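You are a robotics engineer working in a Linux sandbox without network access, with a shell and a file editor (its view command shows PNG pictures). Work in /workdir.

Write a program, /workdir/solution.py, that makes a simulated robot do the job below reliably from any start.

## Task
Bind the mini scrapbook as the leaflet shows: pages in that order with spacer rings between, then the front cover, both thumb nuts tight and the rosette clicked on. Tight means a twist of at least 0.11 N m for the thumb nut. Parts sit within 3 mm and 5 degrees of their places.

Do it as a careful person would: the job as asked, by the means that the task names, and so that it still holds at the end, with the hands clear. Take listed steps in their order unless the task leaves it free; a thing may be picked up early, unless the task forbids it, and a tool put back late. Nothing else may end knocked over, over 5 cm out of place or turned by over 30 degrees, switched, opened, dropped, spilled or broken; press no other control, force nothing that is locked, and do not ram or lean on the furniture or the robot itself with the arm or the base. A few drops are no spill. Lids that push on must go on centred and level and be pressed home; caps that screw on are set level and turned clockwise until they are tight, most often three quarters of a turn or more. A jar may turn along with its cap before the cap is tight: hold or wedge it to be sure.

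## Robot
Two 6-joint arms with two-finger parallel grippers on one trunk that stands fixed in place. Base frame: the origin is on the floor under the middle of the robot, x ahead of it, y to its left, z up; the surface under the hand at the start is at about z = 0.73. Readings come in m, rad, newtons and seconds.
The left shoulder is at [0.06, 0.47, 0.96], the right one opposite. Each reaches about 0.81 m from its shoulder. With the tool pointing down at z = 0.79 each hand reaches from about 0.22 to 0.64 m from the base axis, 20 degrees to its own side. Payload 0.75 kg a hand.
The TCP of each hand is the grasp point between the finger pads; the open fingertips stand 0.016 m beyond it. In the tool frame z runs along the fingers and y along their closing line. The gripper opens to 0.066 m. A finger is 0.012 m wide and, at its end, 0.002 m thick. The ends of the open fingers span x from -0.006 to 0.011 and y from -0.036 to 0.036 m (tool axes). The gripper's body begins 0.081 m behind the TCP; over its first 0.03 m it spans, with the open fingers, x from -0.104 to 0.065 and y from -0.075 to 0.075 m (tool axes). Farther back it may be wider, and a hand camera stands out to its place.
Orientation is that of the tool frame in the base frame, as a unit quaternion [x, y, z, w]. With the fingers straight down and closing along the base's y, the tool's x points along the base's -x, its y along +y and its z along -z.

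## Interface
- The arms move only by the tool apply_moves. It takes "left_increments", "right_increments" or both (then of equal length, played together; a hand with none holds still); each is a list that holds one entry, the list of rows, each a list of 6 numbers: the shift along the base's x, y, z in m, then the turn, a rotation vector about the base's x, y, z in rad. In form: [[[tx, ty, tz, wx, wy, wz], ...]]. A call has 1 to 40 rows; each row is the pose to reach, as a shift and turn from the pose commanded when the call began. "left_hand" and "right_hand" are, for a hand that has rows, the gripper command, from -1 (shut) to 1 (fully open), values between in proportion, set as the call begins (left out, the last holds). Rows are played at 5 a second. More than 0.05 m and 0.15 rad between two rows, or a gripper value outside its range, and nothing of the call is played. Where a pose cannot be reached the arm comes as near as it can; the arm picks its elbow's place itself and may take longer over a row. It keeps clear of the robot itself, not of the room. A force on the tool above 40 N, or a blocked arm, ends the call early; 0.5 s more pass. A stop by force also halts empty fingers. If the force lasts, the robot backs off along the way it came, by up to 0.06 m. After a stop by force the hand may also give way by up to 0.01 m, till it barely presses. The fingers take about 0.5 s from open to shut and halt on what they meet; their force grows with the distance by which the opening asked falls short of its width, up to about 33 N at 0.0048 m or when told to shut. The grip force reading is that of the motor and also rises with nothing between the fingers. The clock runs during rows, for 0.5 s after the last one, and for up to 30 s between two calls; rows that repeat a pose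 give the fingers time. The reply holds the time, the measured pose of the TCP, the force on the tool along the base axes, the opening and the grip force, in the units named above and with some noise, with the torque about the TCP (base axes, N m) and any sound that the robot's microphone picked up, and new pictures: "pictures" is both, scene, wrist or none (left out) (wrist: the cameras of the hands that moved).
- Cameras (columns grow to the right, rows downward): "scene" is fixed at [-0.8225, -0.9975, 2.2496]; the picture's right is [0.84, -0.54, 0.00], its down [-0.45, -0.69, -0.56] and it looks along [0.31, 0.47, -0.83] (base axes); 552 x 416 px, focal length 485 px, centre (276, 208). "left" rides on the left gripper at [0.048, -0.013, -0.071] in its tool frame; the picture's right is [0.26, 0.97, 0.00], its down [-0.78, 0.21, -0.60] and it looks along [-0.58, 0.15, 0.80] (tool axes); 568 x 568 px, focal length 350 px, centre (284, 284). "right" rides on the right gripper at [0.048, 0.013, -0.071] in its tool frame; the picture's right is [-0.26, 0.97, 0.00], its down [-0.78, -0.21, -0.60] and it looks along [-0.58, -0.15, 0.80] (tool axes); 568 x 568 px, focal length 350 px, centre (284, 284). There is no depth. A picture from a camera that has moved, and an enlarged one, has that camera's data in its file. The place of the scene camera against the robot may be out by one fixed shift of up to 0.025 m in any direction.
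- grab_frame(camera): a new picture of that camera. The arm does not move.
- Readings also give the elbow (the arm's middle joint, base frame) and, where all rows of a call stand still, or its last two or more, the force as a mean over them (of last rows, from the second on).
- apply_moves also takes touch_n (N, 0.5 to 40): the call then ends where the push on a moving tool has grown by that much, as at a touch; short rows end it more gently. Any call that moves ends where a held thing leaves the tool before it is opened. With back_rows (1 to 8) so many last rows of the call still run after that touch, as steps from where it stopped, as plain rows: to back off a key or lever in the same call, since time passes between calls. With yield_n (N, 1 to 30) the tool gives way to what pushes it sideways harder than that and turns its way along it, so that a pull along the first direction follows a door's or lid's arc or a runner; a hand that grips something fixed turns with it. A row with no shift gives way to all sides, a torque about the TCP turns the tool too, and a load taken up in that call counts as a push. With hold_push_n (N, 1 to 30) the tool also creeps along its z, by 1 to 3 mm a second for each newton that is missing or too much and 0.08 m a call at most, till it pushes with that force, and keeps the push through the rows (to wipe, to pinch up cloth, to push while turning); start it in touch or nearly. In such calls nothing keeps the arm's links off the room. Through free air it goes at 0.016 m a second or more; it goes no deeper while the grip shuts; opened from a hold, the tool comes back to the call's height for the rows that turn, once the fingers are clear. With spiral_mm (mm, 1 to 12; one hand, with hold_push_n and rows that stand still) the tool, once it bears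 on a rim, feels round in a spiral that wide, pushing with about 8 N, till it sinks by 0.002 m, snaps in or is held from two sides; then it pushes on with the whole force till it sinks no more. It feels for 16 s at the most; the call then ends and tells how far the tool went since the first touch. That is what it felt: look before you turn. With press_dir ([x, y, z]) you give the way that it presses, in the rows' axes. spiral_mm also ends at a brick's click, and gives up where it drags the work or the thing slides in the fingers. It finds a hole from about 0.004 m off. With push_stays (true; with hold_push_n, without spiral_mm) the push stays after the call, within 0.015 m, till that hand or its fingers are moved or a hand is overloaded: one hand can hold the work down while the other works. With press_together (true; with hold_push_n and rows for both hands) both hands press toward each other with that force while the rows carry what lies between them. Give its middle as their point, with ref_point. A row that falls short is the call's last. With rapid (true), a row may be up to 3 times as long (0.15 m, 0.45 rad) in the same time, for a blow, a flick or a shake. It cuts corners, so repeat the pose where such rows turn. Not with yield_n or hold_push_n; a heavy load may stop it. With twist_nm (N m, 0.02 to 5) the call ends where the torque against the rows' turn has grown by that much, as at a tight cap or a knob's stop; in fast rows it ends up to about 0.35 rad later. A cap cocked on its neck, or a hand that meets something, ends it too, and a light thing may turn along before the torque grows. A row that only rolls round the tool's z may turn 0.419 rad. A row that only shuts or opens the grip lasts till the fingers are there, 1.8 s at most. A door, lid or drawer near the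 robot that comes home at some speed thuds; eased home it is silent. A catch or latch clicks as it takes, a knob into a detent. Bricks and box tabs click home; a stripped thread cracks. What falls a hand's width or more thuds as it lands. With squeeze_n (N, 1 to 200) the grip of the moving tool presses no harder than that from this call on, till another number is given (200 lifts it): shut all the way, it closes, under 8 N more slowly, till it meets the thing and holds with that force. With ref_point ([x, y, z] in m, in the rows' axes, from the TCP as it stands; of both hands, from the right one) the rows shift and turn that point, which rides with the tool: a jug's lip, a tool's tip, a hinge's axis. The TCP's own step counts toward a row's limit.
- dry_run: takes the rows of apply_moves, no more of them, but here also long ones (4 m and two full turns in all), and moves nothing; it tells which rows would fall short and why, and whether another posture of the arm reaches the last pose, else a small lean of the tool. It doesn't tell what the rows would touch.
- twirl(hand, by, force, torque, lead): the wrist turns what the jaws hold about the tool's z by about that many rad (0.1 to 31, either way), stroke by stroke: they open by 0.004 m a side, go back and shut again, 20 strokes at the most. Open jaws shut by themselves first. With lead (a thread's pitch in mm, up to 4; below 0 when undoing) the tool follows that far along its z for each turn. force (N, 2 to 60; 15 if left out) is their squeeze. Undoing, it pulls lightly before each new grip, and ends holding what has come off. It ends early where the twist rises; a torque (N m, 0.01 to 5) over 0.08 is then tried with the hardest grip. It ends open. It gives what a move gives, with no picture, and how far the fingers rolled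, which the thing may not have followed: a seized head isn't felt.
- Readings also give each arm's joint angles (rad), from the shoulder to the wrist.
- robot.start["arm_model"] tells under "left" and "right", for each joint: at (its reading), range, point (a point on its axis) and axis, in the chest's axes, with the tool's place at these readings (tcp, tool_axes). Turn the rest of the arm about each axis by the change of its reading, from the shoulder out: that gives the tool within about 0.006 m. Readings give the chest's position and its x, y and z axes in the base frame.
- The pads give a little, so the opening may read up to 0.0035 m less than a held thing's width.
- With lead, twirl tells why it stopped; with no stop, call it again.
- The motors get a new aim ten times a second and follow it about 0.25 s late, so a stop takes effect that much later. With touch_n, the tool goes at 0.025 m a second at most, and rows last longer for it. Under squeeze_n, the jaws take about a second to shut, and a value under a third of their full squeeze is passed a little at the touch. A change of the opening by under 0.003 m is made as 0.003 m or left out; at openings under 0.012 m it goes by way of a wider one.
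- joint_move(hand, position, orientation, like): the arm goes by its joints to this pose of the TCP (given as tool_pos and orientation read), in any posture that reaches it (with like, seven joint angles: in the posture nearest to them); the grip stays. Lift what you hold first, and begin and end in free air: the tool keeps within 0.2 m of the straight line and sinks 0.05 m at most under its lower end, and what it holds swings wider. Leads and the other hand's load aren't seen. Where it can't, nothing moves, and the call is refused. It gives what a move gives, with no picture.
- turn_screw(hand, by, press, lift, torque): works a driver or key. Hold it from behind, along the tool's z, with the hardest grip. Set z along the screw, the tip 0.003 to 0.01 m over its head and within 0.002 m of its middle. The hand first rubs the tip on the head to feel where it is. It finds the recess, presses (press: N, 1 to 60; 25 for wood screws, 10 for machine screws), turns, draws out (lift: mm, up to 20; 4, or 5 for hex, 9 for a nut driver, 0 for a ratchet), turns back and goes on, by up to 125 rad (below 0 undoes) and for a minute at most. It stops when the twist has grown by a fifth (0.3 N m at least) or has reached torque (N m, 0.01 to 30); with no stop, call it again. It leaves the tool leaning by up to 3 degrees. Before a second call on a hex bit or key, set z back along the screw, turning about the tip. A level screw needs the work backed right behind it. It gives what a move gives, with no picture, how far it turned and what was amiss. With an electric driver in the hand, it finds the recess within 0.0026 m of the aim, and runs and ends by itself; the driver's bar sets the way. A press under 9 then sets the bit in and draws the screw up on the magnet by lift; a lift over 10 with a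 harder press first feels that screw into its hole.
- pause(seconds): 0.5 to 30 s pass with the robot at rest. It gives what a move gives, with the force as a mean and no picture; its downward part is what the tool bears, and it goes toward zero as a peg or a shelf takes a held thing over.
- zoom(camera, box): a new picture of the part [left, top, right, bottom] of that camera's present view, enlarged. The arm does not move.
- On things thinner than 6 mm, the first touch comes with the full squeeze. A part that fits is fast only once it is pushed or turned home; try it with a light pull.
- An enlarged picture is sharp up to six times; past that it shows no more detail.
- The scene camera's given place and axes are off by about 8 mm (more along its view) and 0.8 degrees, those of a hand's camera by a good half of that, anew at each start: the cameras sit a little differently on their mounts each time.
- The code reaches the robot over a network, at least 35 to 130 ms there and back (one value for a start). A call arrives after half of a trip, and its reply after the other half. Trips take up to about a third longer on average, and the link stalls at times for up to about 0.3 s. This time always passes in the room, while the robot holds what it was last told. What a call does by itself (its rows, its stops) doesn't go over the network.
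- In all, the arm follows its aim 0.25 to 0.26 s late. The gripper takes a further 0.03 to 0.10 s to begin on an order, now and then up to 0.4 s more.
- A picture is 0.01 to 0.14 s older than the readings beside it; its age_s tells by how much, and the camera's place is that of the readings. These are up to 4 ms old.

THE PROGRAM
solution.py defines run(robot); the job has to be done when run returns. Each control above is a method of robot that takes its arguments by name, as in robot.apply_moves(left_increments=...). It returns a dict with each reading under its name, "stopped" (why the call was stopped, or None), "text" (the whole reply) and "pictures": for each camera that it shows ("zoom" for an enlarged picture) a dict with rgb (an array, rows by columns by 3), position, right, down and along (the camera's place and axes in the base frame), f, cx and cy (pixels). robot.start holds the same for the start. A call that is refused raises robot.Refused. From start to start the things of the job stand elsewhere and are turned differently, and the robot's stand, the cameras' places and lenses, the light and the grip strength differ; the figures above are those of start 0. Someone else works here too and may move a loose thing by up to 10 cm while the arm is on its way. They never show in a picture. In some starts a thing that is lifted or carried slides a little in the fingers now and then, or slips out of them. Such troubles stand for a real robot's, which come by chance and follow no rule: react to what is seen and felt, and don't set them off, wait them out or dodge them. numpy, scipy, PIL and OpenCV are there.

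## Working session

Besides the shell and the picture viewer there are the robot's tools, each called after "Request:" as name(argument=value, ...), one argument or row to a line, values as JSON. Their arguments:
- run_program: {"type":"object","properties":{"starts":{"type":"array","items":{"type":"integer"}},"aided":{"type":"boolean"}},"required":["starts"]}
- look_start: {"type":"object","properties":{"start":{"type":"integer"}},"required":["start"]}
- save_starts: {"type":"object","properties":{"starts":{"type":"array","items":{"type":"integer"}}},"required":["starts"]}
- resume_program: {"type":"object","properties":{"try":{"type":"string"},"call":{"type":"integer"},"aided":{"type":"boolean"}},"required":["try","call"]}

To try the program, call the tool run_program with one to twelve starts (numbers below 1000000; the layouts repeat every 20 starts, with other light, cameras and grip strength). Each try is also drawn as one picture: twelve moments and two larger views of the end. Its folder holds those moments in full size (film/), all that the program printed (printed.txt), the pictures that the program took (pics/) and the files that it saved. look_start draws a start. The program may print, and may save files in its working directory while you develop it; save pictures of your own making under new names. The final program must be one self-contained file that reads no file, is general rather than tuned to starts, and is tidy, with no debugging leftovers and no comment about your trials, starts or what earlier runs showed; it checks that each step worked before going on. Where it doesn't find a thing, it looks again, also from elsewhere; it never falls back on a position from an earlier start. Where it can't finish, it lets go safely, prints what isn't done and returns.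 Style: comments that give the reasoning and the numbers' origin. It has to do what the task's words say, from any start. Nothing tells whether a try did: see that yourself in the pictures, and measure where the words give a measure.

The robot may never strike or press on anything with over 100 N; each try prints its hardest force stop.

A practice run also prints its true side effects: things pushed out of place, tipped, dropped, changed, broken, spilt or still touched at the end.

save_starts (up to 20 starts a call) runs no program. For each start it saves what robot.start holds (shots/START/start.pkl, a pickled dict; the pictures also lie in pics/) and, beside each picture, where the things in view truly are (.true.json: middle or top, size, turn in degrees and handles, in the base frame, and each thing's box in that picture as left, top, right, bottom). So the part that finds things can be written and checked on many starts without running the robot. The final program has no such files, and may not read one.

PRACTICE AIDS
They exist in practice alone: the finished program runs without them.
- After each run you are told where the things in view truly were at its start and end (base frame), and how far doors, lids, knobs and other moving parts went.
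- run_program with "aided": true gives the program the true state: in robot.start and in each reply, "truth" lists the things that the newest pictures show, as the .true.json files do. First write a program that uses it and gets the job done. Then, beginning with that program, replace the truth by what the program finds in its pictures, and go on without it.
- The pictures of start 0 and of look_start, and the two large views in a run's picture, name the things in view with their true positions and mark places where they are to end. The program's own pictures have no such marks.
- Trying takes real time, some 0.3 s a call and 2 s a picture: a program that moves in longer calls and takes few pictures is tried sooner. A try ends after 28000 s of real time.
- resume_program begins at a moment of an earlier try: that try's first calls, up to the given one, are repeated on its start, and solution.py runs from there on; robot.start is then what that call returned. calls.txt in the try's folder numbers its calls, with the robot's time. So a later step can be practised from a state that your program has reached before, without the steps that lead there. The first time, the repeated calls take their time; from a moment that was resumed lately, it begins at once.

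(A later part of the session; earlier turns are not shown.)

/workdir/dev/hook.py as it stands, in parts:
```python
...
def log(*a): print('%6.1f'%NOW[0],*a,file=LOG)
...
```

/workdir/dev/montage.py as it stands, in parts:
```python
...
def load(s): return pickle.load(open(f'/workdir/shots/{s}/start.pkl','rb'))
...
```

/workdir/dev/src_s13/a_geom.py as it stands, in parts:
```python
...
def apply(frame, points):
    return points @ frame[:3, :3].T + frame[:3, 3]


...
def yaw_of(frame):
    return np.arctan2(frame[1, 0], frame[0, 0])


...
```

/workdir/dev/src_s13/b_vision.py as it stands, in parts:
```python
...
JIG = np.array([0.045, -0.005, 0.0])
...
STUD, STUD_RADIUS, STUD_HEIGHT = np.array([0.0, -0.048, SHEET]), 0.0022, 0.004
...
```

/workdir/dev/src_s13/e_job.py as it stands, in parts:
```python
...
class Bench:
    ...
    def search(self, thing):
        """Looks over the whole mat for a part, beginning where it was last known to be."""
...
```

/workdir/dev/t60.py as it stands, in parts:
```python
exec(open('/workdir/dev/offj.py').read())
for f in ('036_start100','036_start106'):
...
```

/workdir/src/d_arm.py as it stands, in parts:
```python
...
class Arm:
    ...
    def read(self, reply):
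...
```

```bash
cd /workdir && cat > dev/t78.py <<'E'
import glob,re,sys,numpy as np
def board(s): return next(c for c,ks in (((433,-20),(0,)),((383,-70),(1,4,8,11,17,19)),((383,-20),(2,3,5,7,12,13,14)),((483,-70),(6,9,16)),((433,-70),(10,)),((483,-20),(15,)),((433,30),(18,))) if s%20 in ks)
for f in sorted(sum((glob.glob('/workdir/runs/%s_start*/log.txt'%r) for r in sys.argv[1:]),[])):
    s=int(f.split('start')[1].split('/')[0]); c=np.array(board(s))+(45,-5); cur=None; out=[]; zs=[]; ros=None
    for l in open(f):
        if 'TRUTH' in l:
            for x,y,z,a,t in re.findall(r'cover\((-?\d+),(-?\d+),(\d+)\|(-?\d+)\|(\d+)\)',l):
                if int(z)>=798 and int(z)<=800: cur='%d,%d|%d'%(int(x)-c[0],int(y)-c[1],int(a)+90)
            for x,y,z in re.findall(r'rosette\((-?\d+),(-?\d+),(808)',l): ros=int(x)-c[0]
        m=re.search(r'799:(-?\d+),(-?\d+)\|(-?\d+)',l)
        if m: cur='%d,%d|%d'%(int(m[1])-c[0],int(m[2])-c[1],int(m[3])+90)
        m=re.search(r'(back|turn) \S+ \S+ z(\S+)',l)
        if m: zs.append(float(m[2]))
        if '> screw' in l or '> mount rosette' in l:
            out.append(('(n%d zmin %.0f) '%(len(zs)//2,min(zs)) if out and zs else '')+str(cur)); zs=[]
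    print(f.split('/')[-2],'L%-2d'%(s%20),'  '.join(out[:3]),' end',cur,'ros',ros)
E
python3 dev/t78.py 043 049 055
```

```text
043_start280 L0  -1,0|-1  (n6 zmin -4) -1,1|1  (n7 zmin 0) -1,1|0  end -1,1|0 ros -1
043_start281 L1  2,1|1  (n10 zmin -6) 1,0|2  (n7 zmin -2) 1,0|2  end 1,0|2 ros 2
043_start282 L2  0,0|0  (n10 zmin -5) 0,0|1  (n7 zmin -2) 0,0|1  end 0,0|1 ros -1
043_start283 L3  0,1|0  (n8 zmin -2) -1,1|1  (n7 zmin -2) -1,1|0  end -1,1|0 ros 0
043_start284 L4  -1,-1|1  (n7 zmin -5) -1,0|1  (n7 zmin -2) -1,0|1  end -1,0|0 ros -1
043_start286 L6  0,0|1  (n7 zmin -3) 0,0|2  (n7 zmin -4) 1,0|2  end 1,0|2 ros 2
043_start287 L7  -1,1|1  (n10 zmin -5) -1,0|0  (n6 zmin -2) -2,0|0  end -2,1|0 ros -2
043_start289 L9  -1,0|0  (n8 zmin -4) 0,0|0  (n7 zmin -2) 0,0|0  end 0,0|0 ros -1
043_start290 L10   end None ros None
043_start295 L15 -2,1|0  (n22 zmin -4) 1,-1|1  (n5 zmin -2) 0,0|2  end 0,-1|1 ros 2
043_start296 L16 0,0|2  (n8 zmin -2) 0,1|1  (n7 zmin -2) 0,1|1  end 0,1|1 ros 2
043_start298 L18 -2,0|-1  (n6 zmin -2) -2,1|0  (n6 zmin -2) -2,0|0  end -2,0|0 ros -2
049_start290 L10 0,0|1  (n8 zmin -4) -1,1|0  (n8 zmin -1) -1,0|0  end -1,0|0 ros -1
049_start311 L11 0,0|1  (n8 zmin -2) -1,1|1  (n7 zmin -4) -1,0|0  end -1,0|0 ros -1
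049_start324 L4  1,0|2  (n6 zmin -5) -1,0|1  (n8 zmin -3) -1,0|-1  end -1,0|-1 ros -2
049_start356 L16 0,1|2  (n7 zmin -3) 2,0|2  (n9 zmin -4) 1,0|1  end 1,0|1 ros 2
049_start359 L19 0,1|2  (n9 zmin -5) -1,1|0  (n10 zmin -3) -2,1|-1  end -2,1|-1 ros -3
049_start360 L0  -1,1|0  (n7 zmin -5) -1,1|0  (n6 zmin 1) -1,1|0  end 0,0|1 ros 1
049_start362 L2  -2,0|0  (n7 zmin -4) 0,1|2  (n7 zmin -2) -1,1|0  end -1,1|0 ros 0
049_start365 L5  -1,1|-1  (n6 zmin -3) -1,1|1  (n6 zmin -0) -1,1|1  end -1,2|0 ros None
049_start367 L7  -2,0|1  (n7 zmin -3) -1,0|-1  (n6 zmin -1) -1,-1|1  end -1,-1|1 ros None
049_start382 L2  -1,1|-1  (n7 zmin -5) -1,1|1  (n6 zmin -1) -1,1|1  end -1,1|1 ros 0
049_start386 L6  -1,-1|0  (n8 zmin -4) 0,0|1  (n8 zmin -3) 0,0|-1  end 1,0|-1 ros 0
049_start393 L13 -1,1|0  (n7 zmin -5) -1,0|0  (n6 zmin -3) -1,1|-1  end -1,1|-1 ros -2
055_start1008 L8  0,0|-1  (n14 zmin -6) -1,0|-1  (n12 zmin -2) -1,1|0  end -1,0|0 ros -2
055_start1010 L10 -1,0|0  (n12 zmin -1) -1,1|1  (n8 zmin -1) -1,1|1  end -2,0|0 ros -2
055_start461 L1  0,0|0  (n6 zmin -3) -1,0|0  (n8 zmin 1) -1,0|0  end -1,0|1 ros 1
055_start464 L4  0,-1|0  (n8 zmin -2) -1,0|-1  (n11 zmin -2) -1,0|-1  end -1,0|-1 ros -2
055_start466 L6  0,0|0  (n13 zmin -3) 1,-1|3  (n8 zmin -3) 2,-1|1  end 2,-1|1 ros 3
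055_start467 L7  0,1|1  (n8 zmin -5) -1,2|0  (n6 zmin 1) -1,1|0  end -1,1|0 ros -1
055_start469 L9  1,0|2  (n8 zmin -4) 2,0|1  (n7 zmin -2) 2,0|1  end 2,-1|1 ros 3
055_start472 L12 -1,1|0  (n9 zmin -3) -1,1|0  (n7 zmin -3) -2,1|0  end -3,0|0 ros -2
055_start475 L15 0,1|2  (n6 zmin -4) 0,1|2  (n6 zmin -1) -1,-1|1  end -2,-1|0 ros -2
055_start476 L16 1,0|3  (n6 zmin -3) 0,1|1  (n10 zmin -4) 0,0|0  end 0,0|0 ros 0
055_start478 L18 -1,1|0  (n7 zmin -2) -2,1|0  (n7 zmin -1) -2,1|0  end -2,1|0 ros -1
055_start479 L19 1,0|2  (n6 zmin -5) -2,0|-1  (n7 zmin -1) -2,0|-1  end -2,0|-2 ros -4
```

```bash
cd /workdir && ls runs/053_start1006/film; python3 -c "
from PIL import Image
im=Image.open('runs/053_start1006/film.png'); print(im.size)"; ls shots | head -3; python3 -c "
import json,glob
f=sorted(glob.glob('/workdir/shots/0/pics/*.true.json'))[0]
d=json.load(open(f)); d=d if isinstance(d,list) else d['things']
for t in d[:3]+d[-7:]: print(json.dumps(t)[:400])"
```

```text
00_0s.png
01_47s.png
02_92s.png
03_150s.png
04_232s.png
05_367s.png
06_505s.png
07_660s.png
08_816s.png
09_1007s.png
10_1242s.png
11_1453s.png
(1280, 1000)
0
1
10
{"name": "photo page", "centre": [0.433, -0.22, 0.759], "size": [0.134, 0.058, 0.009], "yaw": -90.0, "tilt": 0, "foot_top_z": [0.755, 0.764], "box": [0, 141, 71, 198]}
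{"name": "spacer ring", "centre": [0.333, 0.3, 0.757], "size": [0.015, 0.015, 0.006], "yaw": -90.0, "tilt": 0, "foot_top_z": [0.754, 0.76], "box": [472, 190, 488, 205]}
{"name": "spacer ring", "centre": [0.333, -0.34, 0.757], "size": [0.015, 0.015, 0.006], "yaw": -90.0, "tilt": 0, "foot_top_z": [0.754, 0.76]}
{"name": "spacer ring", "centre": [0.483, -0.34, 0.757], "size": [0.015, 0.015, 0.006], "yaw": -90.0, "tilt": 0, "foot_top_z": [0.754, 0.76]}
{"name": "photo page", "centre": [0.533, -0.22, 0.759], "size": [0.134, 0.058, 0.009], "yaw": -90.0, "tilt": 0, "foot_top_z": [0.755, 0.764]}
{"name": "spacer ring", "centre": [0.533, -0.34, 0.757], "size": [0.015, 0.015, 0.006], "yaw": -90.0, "tilt": 0, "foot_top_z": [0.754, 0.76]}
{"name": "front cover", "centre": [0.433, 0.17, 0.758], "size": [0.135, 0.058, 0.007], "yaw": -90.0, "tilt": 0, "foot_top_z": [0.755, 0.762], "box": [284, 212, 402, 276]}
{"name": "thumb nut", "centre": [0.358, 0.045, 0.753], "size": [0.018, 0.018, 0.011], "yaw": 90.0, "tilt": 0, "foot_top_z": [0.748, 0.759], "box": [248, 152, 266, 171]}
{"name": "thumb nut", "centre": [0.34, -0.013, 0.753], "size": [0.018, 0.018, 0.011], "yaw": 114.0, "tilt": 0, "foot_top_z": [0.748, 0.759], "box": [196, 120, 215, 140]}
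{"name": "snap rosette", "centre": [0.358, -0.082, 0.757], "size": [0.029, 0.029, 0.017], "yaw": 90.0, "tilt": 0, "foot_top_z": [0.748, 0.765], "box": [119, 116, 149, 147]}
```

View /workdir/runs/053_start1006/film.png

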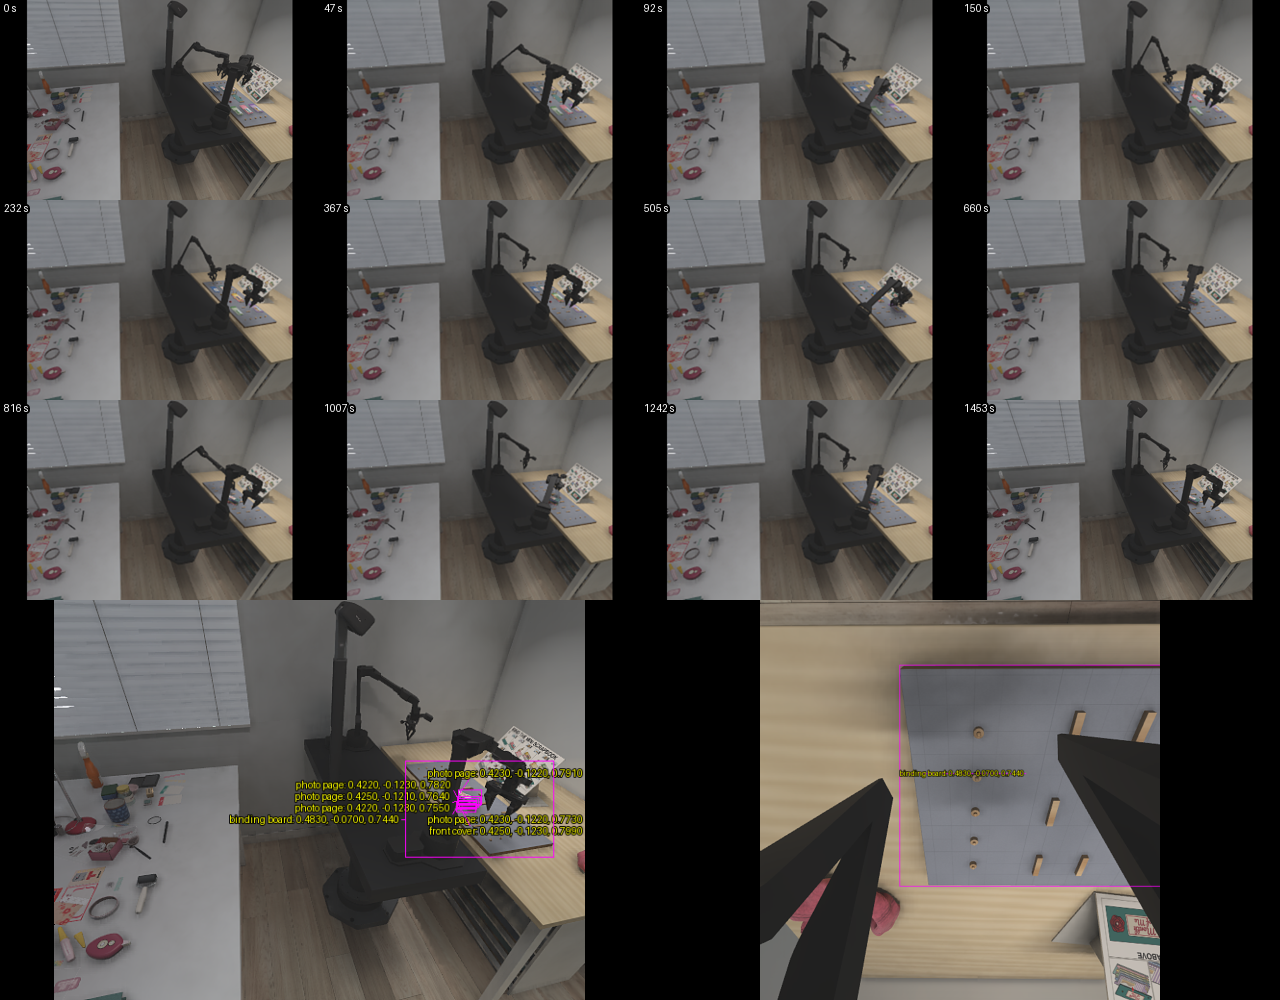

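```bash
cd /workdir && cat dev/offj.py dev/views.py; sed -n 335,497p src/b_vision.py; sed -n 1,112p src/c_find.py | grep -n "def " ; grep -E "PIC|> (square|screw|mount)|< square" runs/055_start464/log.txt | tail -22 | tr '\n' ' '
```

```text
import pickle,numpy as np,sys,time,types,glob
_m=sys.modules['sol']=types.ModuleType('sol')
exec(''.join(open(f).read() for f in sorted(glob.glob('/workdir/src/[a-z]_*.py'))),_m.__dict__)
_m.trace=_m.trace2=_m.trace3=lambda *a:None
globals().update({k:v for k,v in _m.__dict__.items() if not k.startswith('__')})
np.set_printoptions(precision=1, suppress=True, linewidth=220)
def J(f): return pickle.load(open('/workdir/runs/'+f,'rb'))
import pickle,sys,cv2,numpy as np
def load(run):
    out=[]
    with open(f'/workdir/runs/{run}/views.pkl','rb') as f:
        while True:
            try: out.append(pickle.load(f))
            except EOFError: break
    return out
if __name__=='__main__':
    V=load(sys.argv[1]); cols=int(sys.argv[2]); size=int(sys.argv[3])
    ims=[]
    for i in sys.argv[4:]:
        im=cv2.resize(cv2.imdecode(V[int(i)]['jpg'],1),(size,size),interpolation=cv2.INTER_CUBIC if size>568 else cv2.INTER_AREA)[::-1,::-1].copy()
        cv2.putText(im,'%s %s t%.0f'%(i,V[int(i)]['side'][0],V[int(i)]['t']),(4,16),0,.5,(0,0,255),1); ims.append(im)
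    while len(ims)%cols: ims.append(ims[0]*0)
    cv2.imwrite('/workdir/pics/a.png',np.vstack([np.hstack(ims[i:i+cols]) for i in range(0,len(ims),cols)]))
    """The things' edge samples in the mat's frame, less those that any body hides."""
    parts = []
    for thing in things:
        samples = thing.edges(apply(inv(thing.place), eye))
        samples["at"] = apply(thing.place, samples["at"])
        for field in ("along", "out"):
            samples[field] = samples[field] @ thing.place[:3, :3].T
        parts.append(samples)
    samples = np.concatenate(parts)
    # Grid lines are so faint that they need 4 mm of clear mat around them.
    margin = np.where(samples["line"], 0.004, -0.0002)[:, None]
    seen = np.ones(len(samples), bool)
    for thing in (*things, *others):
        local = inv(thing.place)
        start = apply(local, samples["at"])
        ray = apply(local, eye) - start + 1e-9
        for low, high in thing.boxes:
            one, two = (low - margin - start) / ray, (high + margin - start) / ray
            enter, leave = np.minimum(one, two).max(1), np.maximum(one, two).min(1)
            seen &= ~((enter < leave) & (leave > 1e-3) & (enter < 1))
    return samples[seen]


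# ---------------------------------------------------------------------------
# Pictures
# ---------------------------------------------------------------------------
def sample(image, pixels):
    """Bilinear values at pixels of any shape (OpenCV wants a map under 32768 wide)."""
    flat = pixels.reshape(-1, 2).astype(np.float32)
    padded = np.vstack([flat, np.zeros((1000 - len(flat) % 1000, 2), np.float32)])
    values = cv2.remap(image, padded.reshape(-1, 1000, 2), None, cv2.INTER_LINEAR)
    depth = image.shape[2:]
    return values.reshape(-1, *depth)[:len(flat)].reshape(*pixels.shape[:-1], *depth)


def mat_colour(rgb):
    """The commonest colour of a picture of the bluish grey mat, whatever the camera's cast.

    Bluer pixels count more: enough to outvote the table and the leaflet, not a blue page.
    """
    pixels = cv2.blur(rgb, (3, 3))[::3, ::3].reshape(-1, 3) + 1.0
    pixels = pixels[pixels.sum(1) >= pixels.sum(1).mean() / 2]     # the fingers are black
    hue = np.log(pixels[:, [0, 2]] / pixels[:, [1]])
    counts, reds, blues = np.histogram2d(*hue.T, bins=120, range=[[-0.6, 0.6]] * 2,
                                         weights=(pixels[:, 2] / pixels[:, 0]) ** 4)
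    i, j = np.unravel_index(cv2.GaussianBlur(counts, (0, 0), 1.5).argmax(), counts.shape)
    near = np.abs(hue - [reds[i:i + 2].mean(), blues[j:j + 2].mean()]).max(1) < 0.03
    return np.median(pixels[near] if near.any() else pixels, 0)


class View:
    """A picture, with its colours told against the mat's."""

    def __init__(self, picture, grey):
        self.rgb = picture["rgb"]
        self.focal = picture["f"]
        self.centre = np.array([picture["cx"], picture["cy"]]) - 0.5
        self.size = np.array(self.rgb.shape[1::-1])
        self.image = (self.rgb / grey).astype(np.float32)
        self.fingers = np.zeros(self.rgb.shape[:2], np.float32)

    def hide(self, corners):
        """Marks the outline of a convex body, given in the camera's frame, as finger."""
        hull = cv2.convexHull(self.project(corners).clip(-30000, 30000).astype(np.int32))
        cv2.fillConvexPoly(self.fingers, hull, 1.0)

    def project(self, points):
        """Pixels of points in the camera's frame; those behind it land far outside."""
        return points[..., :2] / np.maximum(points[..., 2:], 1e-4) * self.focal + self.centre

    def inside(self, pixels, border=0):
        return ((pixels > border) & (pixels < self.size - 1 - border)).all(-1)

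    def mask(self, colour):
        logs = np.log(cv2.GaussianBlur(self.image, (0, 0), 1) + 0.01)
        hue, wanted = logs[..., [0, 2]] - logs[..., [1]], np.array(HUES[colour])
        strength = hue @ wanted / (wanted @ wanted)
        off = np.linalg.norm(hue - strength[..., None] * wanted, axis=-1)
        return ((strength > 0.45) & (strength < 1.6) & (off < 0.09)
                & (logs.max(2) > -1.0)).astype(np.float32)

    def plan(self, image, camera, points):
        """The image's values at points of the mat's frame."""
        return sample(image, self.project(apply(inv(camera), points)).clip(-9, 9999))

    def match(self, samples, to_camera, reach):
        """Searches across each edge sample, `reach` pixels either way, for its step.

        Gives the places found, the normals in the picture and the strengths (0: none).
        """
        def pixels(offset):
            return self.project(apply(to_camera, samples["at"] + offset))

        middle = pixels(0)
        along = pixels(samples["along"] / 2) - pixels(-samples["along"] / 2)
        normal = along[:, ::-1] * [1, -1] / (np.linalg.norm(along, axis=1)[:, None] + 1e-9)
        normal *= np.sign(((pixels(samples["out"] * 1e-4) - middle) * normal).sum(1))[:, None]
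        across = np.arange(-reach - 4, reach + 4.01, 0.5)
        lengthwise = np.linspace(-0.45, 0.45, 7)
        profile = sample(self.image, middle[:, None, None]
                         + across[:, None, None] * normal[:, None, None]
                         + lengthwise[:, None] * along[:, None, None]).mean(2)
        # Both responses are scaled to about 1 on a clean edge or line.
        response = -6 * gaussian_filter1d((profile * samples["filter"][:, None]).sum(2), 1.6, order=1)
        light = profile.mean(2).clip(0.05)
        valley = 240 * gaussian_filter1d(light, 2.4, order=2) / light.mean(1, keepdims=True).clip(0.2)
        coloured = np.abs(profile / light[..., None] - 1).max((1, 2)) > 0.1
        valley[coloured | (np.abs(valley).max(1) > 2.5)] = 0
        # Where the ground may have any colour, any change counts; logarithms even out the shade.
        change = gaussian_filter1d(np.log(profile + 0.12), 1.8, axis=1, order=1)
        change = 9 * np.linalg.norm(change - 0.5 * change.mean(2, keepdims=True), axis=2)
        response = np.where(samples["filter"].any(1)[:, None], response, change)
        response = np.where(samples["line"][:, None], valley, response)
        before, here, after = response[:, 7:-9], response[:, 8:-8], response[:, 9:-7]
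        score = np.minimum(here, 1) * np.exp(-0.85 * (across[8:-8] / reach) ** 2)
        score[(here <= before) | (here < after) | (here < 0.12)] = 0
        best = np.arange(len(samples)), score.argmax(1)
        bend = np.minimum(before[best] - 2 * here[best] + after[best], -1e-9)
        offset = across[8:-8][best[1]] + (0.25 * (before[best] - after[best]) / bend).clip(-0.5, 0.5)
        return middle + offset[:, None] * normal, normal, np.where(score[best] > 0, here[best], 0)


class Fit:
    """Fits a body's pose in the camera's frame to the edges in a view.

    `edges(eye)` gives the body's edge samples in its own frame. The columns of `spread`
    are the twists, in that frame, by which the guess may be off (one deviation each); the
    search sets out `seed` deviations along the first two, and narrows through `reaches` pixels.
    `support` is the share of the edges in view that were found where the fit puts them.
    """

    def __init__(self, view, edges, guess, spread, reaches, seed=(0, 0)):
        amount = np.r_[seed, np.zeros(4)]
        self.pose, self.support, self.count = guess @ from_twist(spread @ amount), 0.0, 0
        self.information = np.zeros((6, 6))
        for reach in reaches:
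            samples = edges(inv(self.pose)[:3, 3])
            pixels = view.project(apply(self.pose, samples["at"]))
            usable = view.inside(pixels, 6) & (sample(view.fingers, pixels.clip(-9, 9999)) < 0.01)
            if reach > 6:
                usable &= ~samples["line"]
            samples = samples[usable]
            if len(samples) < 6:
                return
            found, normal, strength = view.match(samples, self.pose, reach)
            weight = samples["trust"] * np.minimum(strength / 0.6, 1) / 0.5 ** 2
            for scale in (0.4, 0.3, 0.2, 0.15, 0.15):
                points = apply(self.pose, samples["at"])
                miss = ((view.project(points) - found) * normal).sum(1)
                slope = np.c_[normal, -(normal * points[:, :2]).sum(1) / points[:, 2]]
                slope = (slope * view.focal / points[:, 2:]) @ self.pose[:3, :3]
                jacobian = np.c_[slope, np.cross(samples["at"], slope)]
                weighted = jacobian.T * weight / (1 + (miss / (scale * reach)) ** 2)
                self.information = weighted @ jacobian
                amount -= np.linalg.solve(
                    spread.T @ self.information @ spread + np.eye(len(amount)),
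                    spread.T @ weighted @ miss + amount)
                self.pose = guess @ from_twist(spread @ amount)
            good = (strength > 0) & (np.abs(miss) < 0.35 * reach)
            firm = samples["trust"] * ~samples["line"]
            self.support, self.count = firm @ good / max(firm.sum(), 1), int(good.sum())


4:def plan_points(low, high, height, step):
10:def blob_response(mask, size, border, step):
18:def find_mat(view, camera):
44:def sheets_on_stands(view, camera):
58:def likely_places(view, camera, thing):
80:def locate(view, camera, thing, others, doubt):
102:def doubts(shifts, turns):
107:def lying(thing, height, tilt):
 612.5 PIC 106  713.0 > mount thumb nut  716.6 PIC 107  716.6 PIC 108  719.7 PIC 109  726.2 PIC 110  729.8 PIC 111  739.8 PIC 112  824.9 > square  872.9 PIC 113  872.9 < square  872.9 > screw thumb nut  924.5 PIC 114  924.5 > screw thumb nut  988.0 PIC 115  988.0 > mount rosette  989.9 PIC 116  989.9 PIC 117  992.6 PIC 118 1004.3 PIC 119 1019.7 PIC 120 1055.7 PIC 121 
```

```bash
cd /workdir && python3 dev/views.py 055_start464 3 500 113 114 115 119 120 121 && sed -n 78,112p src/c_find.py
```

```text
def locate(view, camera, thing, others, doubt):
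    """Fits a thing near its place, and gives the pose and the share of its edges found.

    The columns of `doubt` are twists in the thing's frame, one deviation each. A wide
    search would latch on to other edges, so narrow ones set out along the first two.
    """
    scale = view.focal / norm(apply(thing.place, thing.boxes[0].mean(0)) - camera[:3, 3])
    last = max(3, scale * thing.roughness)
    first = max(0.8 * scale * norm(doubt[:3, 0]), 1.5 * last)
    reaches = np.geomspace(first, last, 3 + int(np.log(first / last) / 0.5))
    best = -1, thing.place
    for seed in SEEDS:
        fit = Fit(view, lambda eye: visible_edges([thing], eye, others), inv(camera),
                  adjoint(thing.place) @ doubt, reaches, seed)
        support = fit.support * min(fit.count / 16, 1)
        if support > best[0] + 0.03:
            best = support, camera @ fit.pose @ thing.place
        if support > 0.85:
            break
    return best[::-1]


def doubts(shifts, turns):
    """Independent deviations along and about the three axes, from mm and degrees."""
    return np.diag(np.r_[np.multiply(shifts, MM), np.radians(turns)])


def lying(thing, height, tilt):
    """The doubts about a thing that lies somewhere near a guess."""
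    height, tilt = np.multiply((height, tilt), thing.shows_depth)
    return doubts((2.5, 2.5, height), (tilt, tilt, 3))
```

View /workdir/pics/a.png

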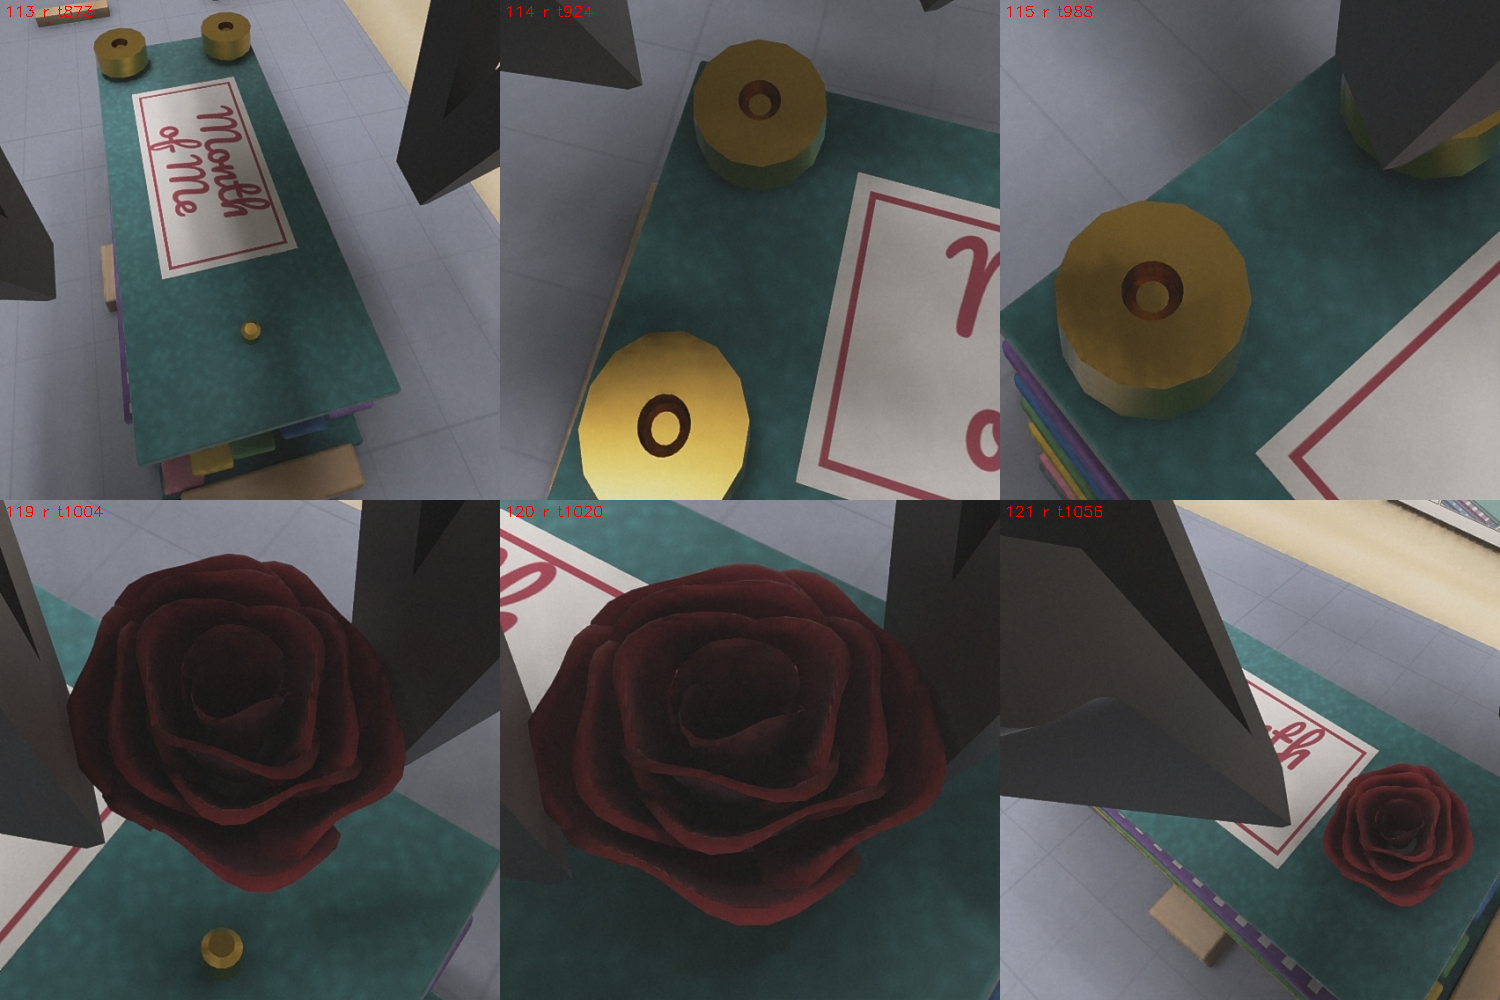

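```bash
cd /workdir && cat > dev/t79.py <<'E'
exec(open('/workdir/dev/offj.py').read())
import re
def board(s): return next(c for c,ks in (((433,-20),(0,)),((383,-70),(1,4,8,11,17,19)),((383,-20),(2,3,5,7,12,13,14)),((483,-70),(6,9,16)),((433,-70),(10,)),((483,-20),(15,)),((433,30),(18,))) if s%20 in ks)
for f in sorted(glob.glob('/workdir/runs/055_*/job.pkl')):
    j=pickle.load(open(f,'rb')); s=int(f.split('start')[1].split('/')[0]); c=np.array(board(s))+(45,-5)
    L=open(f.replace('job.pkl','log.txt')).read()
    r=re.findall(r'rosette\((-?\d+),(-?\d+),808',L)[-1]
    sq=re.findall(r'799:(-?\d+),(-?\d+)\|(-?\d+)',L)[-1]
    cv=j.sheets[-1].place
    print(s,'stud seen',(j.stud.place[:2,3]-(JIG+STUD)[:2])*1e3,'true',np.array(r,int)-c+(0,48),'| cover at square seen',(cv[:2,3]-JIG[:2])*1e3,'%.1f'%np.degrees(yaw_of(cv)),'stud',(apply(cv,STUD)-JIG-STUD)[:2]*1e3,'true',np.array(sq,int)-(*c,-90),'back',(j.back.place[:2,3]-JIG[:2])*1e3,'%.1f'%np.degrees(yaw_of(j.back.place)))
E
python3 dev/t79.py
```

```text
1008 stud seen [-1.   0.5] true [-2  0] | cover at square seen [0.2 0. ] -0.5 stud [-0.1  0. ] true [ 0  0 -1] back [ 0.8 -0.1] -0.3
1010 stud seen [-1.5  0.4] true [-2  0] | cover at square seen [-0.8  0.9] -0.2 stud [-1.   0.9] true [-1  0  0] back [-0.5 -0.3] 0.2
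461 stud seen [0.8 0.8] true [1 0] | cover at square seen [-0.4  0.5] 0.4 stud [-0.1  0.5] true [0 0 0] back [-0.3 -0.5] 0.1
464 stud seen [-2.4  0.3] true [-2  0] | cover at square seen [-0.2 -0.2] 0.1 stud [-0.1 -0.3] true [ 0 -1  0] back [-0.5 -0.6] 0.3
466 stud seen [ 2.8 -0.4] true [3 0] | cover at square seen [-0.6 -0.3] 0.7 stud [-0.  -0.3] true [0 0 0] back [ 0.3 -1. ] 0.0
467 stud seen [-1.4  1. ] true [-1  1] | cover at square seen [-0.4  0.8] 1.0 stud [0.5 0.8] true [0 1 1] back [-0.3  0.5] 0.2
469 stud seen [ 2.8 -0.5] true [ 3 -1] | cover at square seen [1.4 0.3] 1.8 stud [3.  0.3] true [1 0 2] back [-0.8 -0.2] 0.4
472 stud seen [-1.9  0.8] true [-2  1] | cover at square seen [-1.1  1.5] -0.0 stud [-1.1  1.5] true [-1  1  0] back [-1.   0.6] 0.3
475 stud seen [-1.6 -0.7] true [-2 -1] | cover at square seen [0.1 1.8] 1.8 stud [1.6 1.8] true [0 1 2] back [-0.9  0.2] 0.4
476 stud seen [0.4 0.6] true [0 0] | cover at square seen [ 1.  -0.2] 2.7 stud [ 3.3 -0.2] true [1 0 3] back [-0.8 -0.8] 0.5
478 stud seen [-0.8  1.4] true [-1  1] | cover at square seen [-1.1  0.8] -0.0 stud [-1.1  0.8] true [-1  1  0] back [-0.4 -0.2] 0.2
479 stud seen [-3.4  0. ] true [-4  0] | cover at square seen [ 0.8 -0.3] 2.5 stud [ 2.9 -0.2] true [1 0 2] back [-0.5 -0.6] 0.3
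```

```bash
cd /workdir && awk '/> run_down/{n++} n==1' runs/055_start1008/log.txt | grep -E " back -?[0-9]|turn |> stance" | head -12 | sed 's/\[(.*//' | cut -c1-120; awk '/> run_down/{n++} n==2' runs/055_start1008/log.txt | grep -E " back -?[0-9]|> stance" | head -22 | sed 's/\[(.*//' | cut -c1-120; echo; grep -E " r desc" runs/055_start1008/log.txt | awk '{t=int($1/40); for(i=1;i<=NF;i++) if($i=="lead"){s[t]+=$(i+1); n[t]++}} END{for(t=0;t<30;t++) if(n[t]) printf "%d:%.1f ", t*40, s[t]/n[t]; print ""}'; for s in 055_start472 049_start359 043_start295 049_start290; do for a in l r; do grep -E " $a desc" runs/$s/log.txt | awk '{t=int($1/80); for(i=1;i<=NF;i++) if($i=="lead"){s[t]+=$(i+1); n[t]++}} END{for(t=0;t<30;t++) if(n[t]) printf "%d:%.1f ", t*80, s[t]/n[t]; print ""}'; done; done
```

```text
 636.2 > stance right thumb nut
 645.5  back -0.8 -1.1 z0.5 az 118 lean 12 w 27.9 g 0 tw 0.02 e [ -3 -21   9  13  -4 -16] 
 648.1 turn -0.8 -0.5 z-2.2 az -19 lean 12 w 16.1 g 26 tw 0.01 e [  6 -20  29 -12 -10  23] 
 650.4  back -1.0 -1.5 z-3.7 az 118 lean 11 w 27.9 g 0 tw 0.01 e [ -4 -28   8  16   5 -15] 
 653.0 turn -1.1 -0.9 z-3.7 az -19 lean 12 w 15.8 g 25 tw -0.02 e [  4 -22  26 -10 -10  19] 
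 655.4  back 3.7 1.6 z-5.5 az 119 lean 12 w 27.9 g 0 tw -0.05 e [ -7 -30   2   2   9  -8] 
 657.6 turn 1.8 1.9 z1.2 az -19 lean 12 w 27.9 g 0 tw -0.00 e [  6 -34  33 -12 -19  20] 
 659.8  back -2.8 -0.0 z-4.3 az 118 lean 10 w 27.9 g 0 tw 0.04 e [ -4 -36   6  13   4 -16] 
 662.4 turn -1.4 -1.4 z-2.5 az -19 lean 11 w 15.8 g 25 tw -0.03 e [  2 -30  32 -16 -15  20] 
 664.6  back -1.6 0.0 z-5.0 az 118 lean 11 w 27.9 g 0 tw -0.01 e [ -3 -37   3  10   9 -13] 
 667.2 turn -1.8 -1.5 z-1.7 az -19 lean 11 w 15.8 g 25 tw 0.03 e [  2 -29  30 -21 -17  28] 
 669.5  back -1.6 0.9 z-4.7 az 118 lean 11 w 27.9 g 0 tw 0.03 e [ -2 -43  12   9  -4 -13] 
 776.5 > stance right thumb nut
 786.6  back -0.1 -1.3 z-0.6 az 121 lean 4 w 27.9 g 0 tw 0.02 e [ -1 -21   5   5   2 -10] 
 791.3  back -1.1 -0.1 z-5.5 az 121 lean 3 w 27.9 g 0 tw -0.04 e [ -2 -33  10   9  -2 -15] 
 795.7  back 0.1 0.7 z-4.6 az 121 lean 2 w 27.9 g 0 tw 0.01 e [ -2 -38  12   7  -4 -10] 
 800.3  back -2.3 0.6 z-5.7 az 121 lean 2 w 27.9 g 0 tw -0.01 e [  0 -37   2  10   5 -10] 
 804.8  back 1.1 1.0 z-3.6 az 121 lean 2 w 27.9 g 0 tw 0.02 e [ -2 -37  -2   7  10 -11] 
 809.4  back 1.4 -0.2 z-1.8 az 121 lean 2 w 27.9 g 0 tw 0.01 e [ -3 -42  10   6   3 -13] 
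 814.1  back 1.1 -0.0 z-1.9 az 121 lean 2 w 27.9 g 0 tw -0.03 e [ -3 -45  12   7   1  -7] 
 818.8  back -0.3 0.9 z-1.1 az 121 lean 2 w 27.6 g 0 tw 0.01 e [ -2 -41   5   6   2  -8] 
 823.4  back -0.5 0.5 z0.9 az 121 lean 2 w 27.9 g 0 tw -0.02 e [ -1 -42  14   7  -8 -10] 
 828.2  back 0.4 0.6 z1.8 az 121 lean 2 w 27.9 g 0 tw -0.01 e [ -2 -39  10   5  -6  -3] 
 832.9  back 1.6 -0.0 z0.7 az 121 lean 2 w 27.9 g 0 tw 0.01 e [ -5 -39   8   7   1 -15] 
 837.5  back -0.5 0.3 z-1.7 az 121 lean 2 w 27.9 g 0 tw 0.04 e [ -3 -42   6   8   1 -11] 
 842.1  back 1.0 -0.2 z-1.0 az 121 lean 2 w 27.9 g 0 tw -0.02 e [ -4 -45  12   8   0 -12] 
 846.9  back -0.8 1.6 z-4.3 az 121 lean 2 w 27.9 g 0 tw -0.02 e [ -2 -44  -1   6   6  -3] 
 851.6  back 0.2 0.1 z-1.6 az 121 lean 2 w 27.9 g 0 tw 0.02 e [ -4 -44   6   9   2 -11] 
 856.3  back -1.2 0.1 z-4.5 az 121 lean 2 w 27.9 g 0 tw 0.02 e [ -1 -46  -1   7  11 -10] 
 860.7  back 0.3 -1.3 z-0.8 az 98 lean 2 w 27.9 g 0 tw -0.03 e [ -2 -44   9   7   0 -12] 
 908.2 > stance right thumb nut
 918.3  back 3.3 -3.0 z18.9 az 76 lean 6 w 27.0 g 0 tw -0.01 e [ -1 -32  28   5 -17  -2] 
 924.7  back -0.3 0.3 z-5.5 az 76 lean 5 w 26.7 g 0 tw -0.01 e [ -3 -48  16   8  -2  -6] 
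 931.6  back -1.0 1.8 z-5.4 az 76 lean 5 w 26.7 g 0 tw -0.03 e [ -4 -50   9   6   0  -6] 

40:-3.9 80:-3.3 120:-2.5 240:-4.1 280:-4.2 320:-3.5 440:-3.4 480:-3.9 520:-4.0 600:-6.4 640:-5.2 720:-3.8 760:-5.2 840:-4.8 880:-6.0 920:-14.7 1000:-4.8 1080:-3.8 
80:-2.8 160:-3.5 320:-3.7 400:-3.2 480:-2.7 560:-3.8 640:-5.0 720:-3.9 960:-4.4 1040:-5.9 
0:-3.2 80:-4.2 160:0.5 240:-5.4 320:-3.5 400:-4.6 480:-4.6 800:-7.8 880:-5.0 960:-5.6 1040:-3.6 1120:-6.1 
80:-4.0 160:-4.7 320:-4.1 400:-4.2 560:-3.5 640:-5.1 
0:-3.8 80:-3.4 240:-3.1 320:-4.4 480:-4.2 560:-5.6 640:-4.7 720:-4.2 800:-3.9 880:-3.8 960:-5.8 1040:-5.6 1120:-3.1 
80:-1.9 160:-5.8 320:-6.6 400:-5.7 640:-6.2 720:-6.9 880:-5.6 1120:-7.6 1200:-6.5 1280:-19.2 
0:-4.6 80:-6.9 240:-6.7 320:-7.2 480:-5.7 560:-7.7 1040:-7.2 1120:-7.6 1280:-9.5 1360:-10.8 
160:-4.9 240:-5.4 400:-4.2 480:-5.4 560:-4.1 640:-7.6 
0:-4.9 80:-5.3 160:-7.4 240:-4.5 320:-4.9 480:-5.3 560:-5.0 640:-6.0 800:-5.6 880:-4.5 960:-13.1 1040:-4.0 
```

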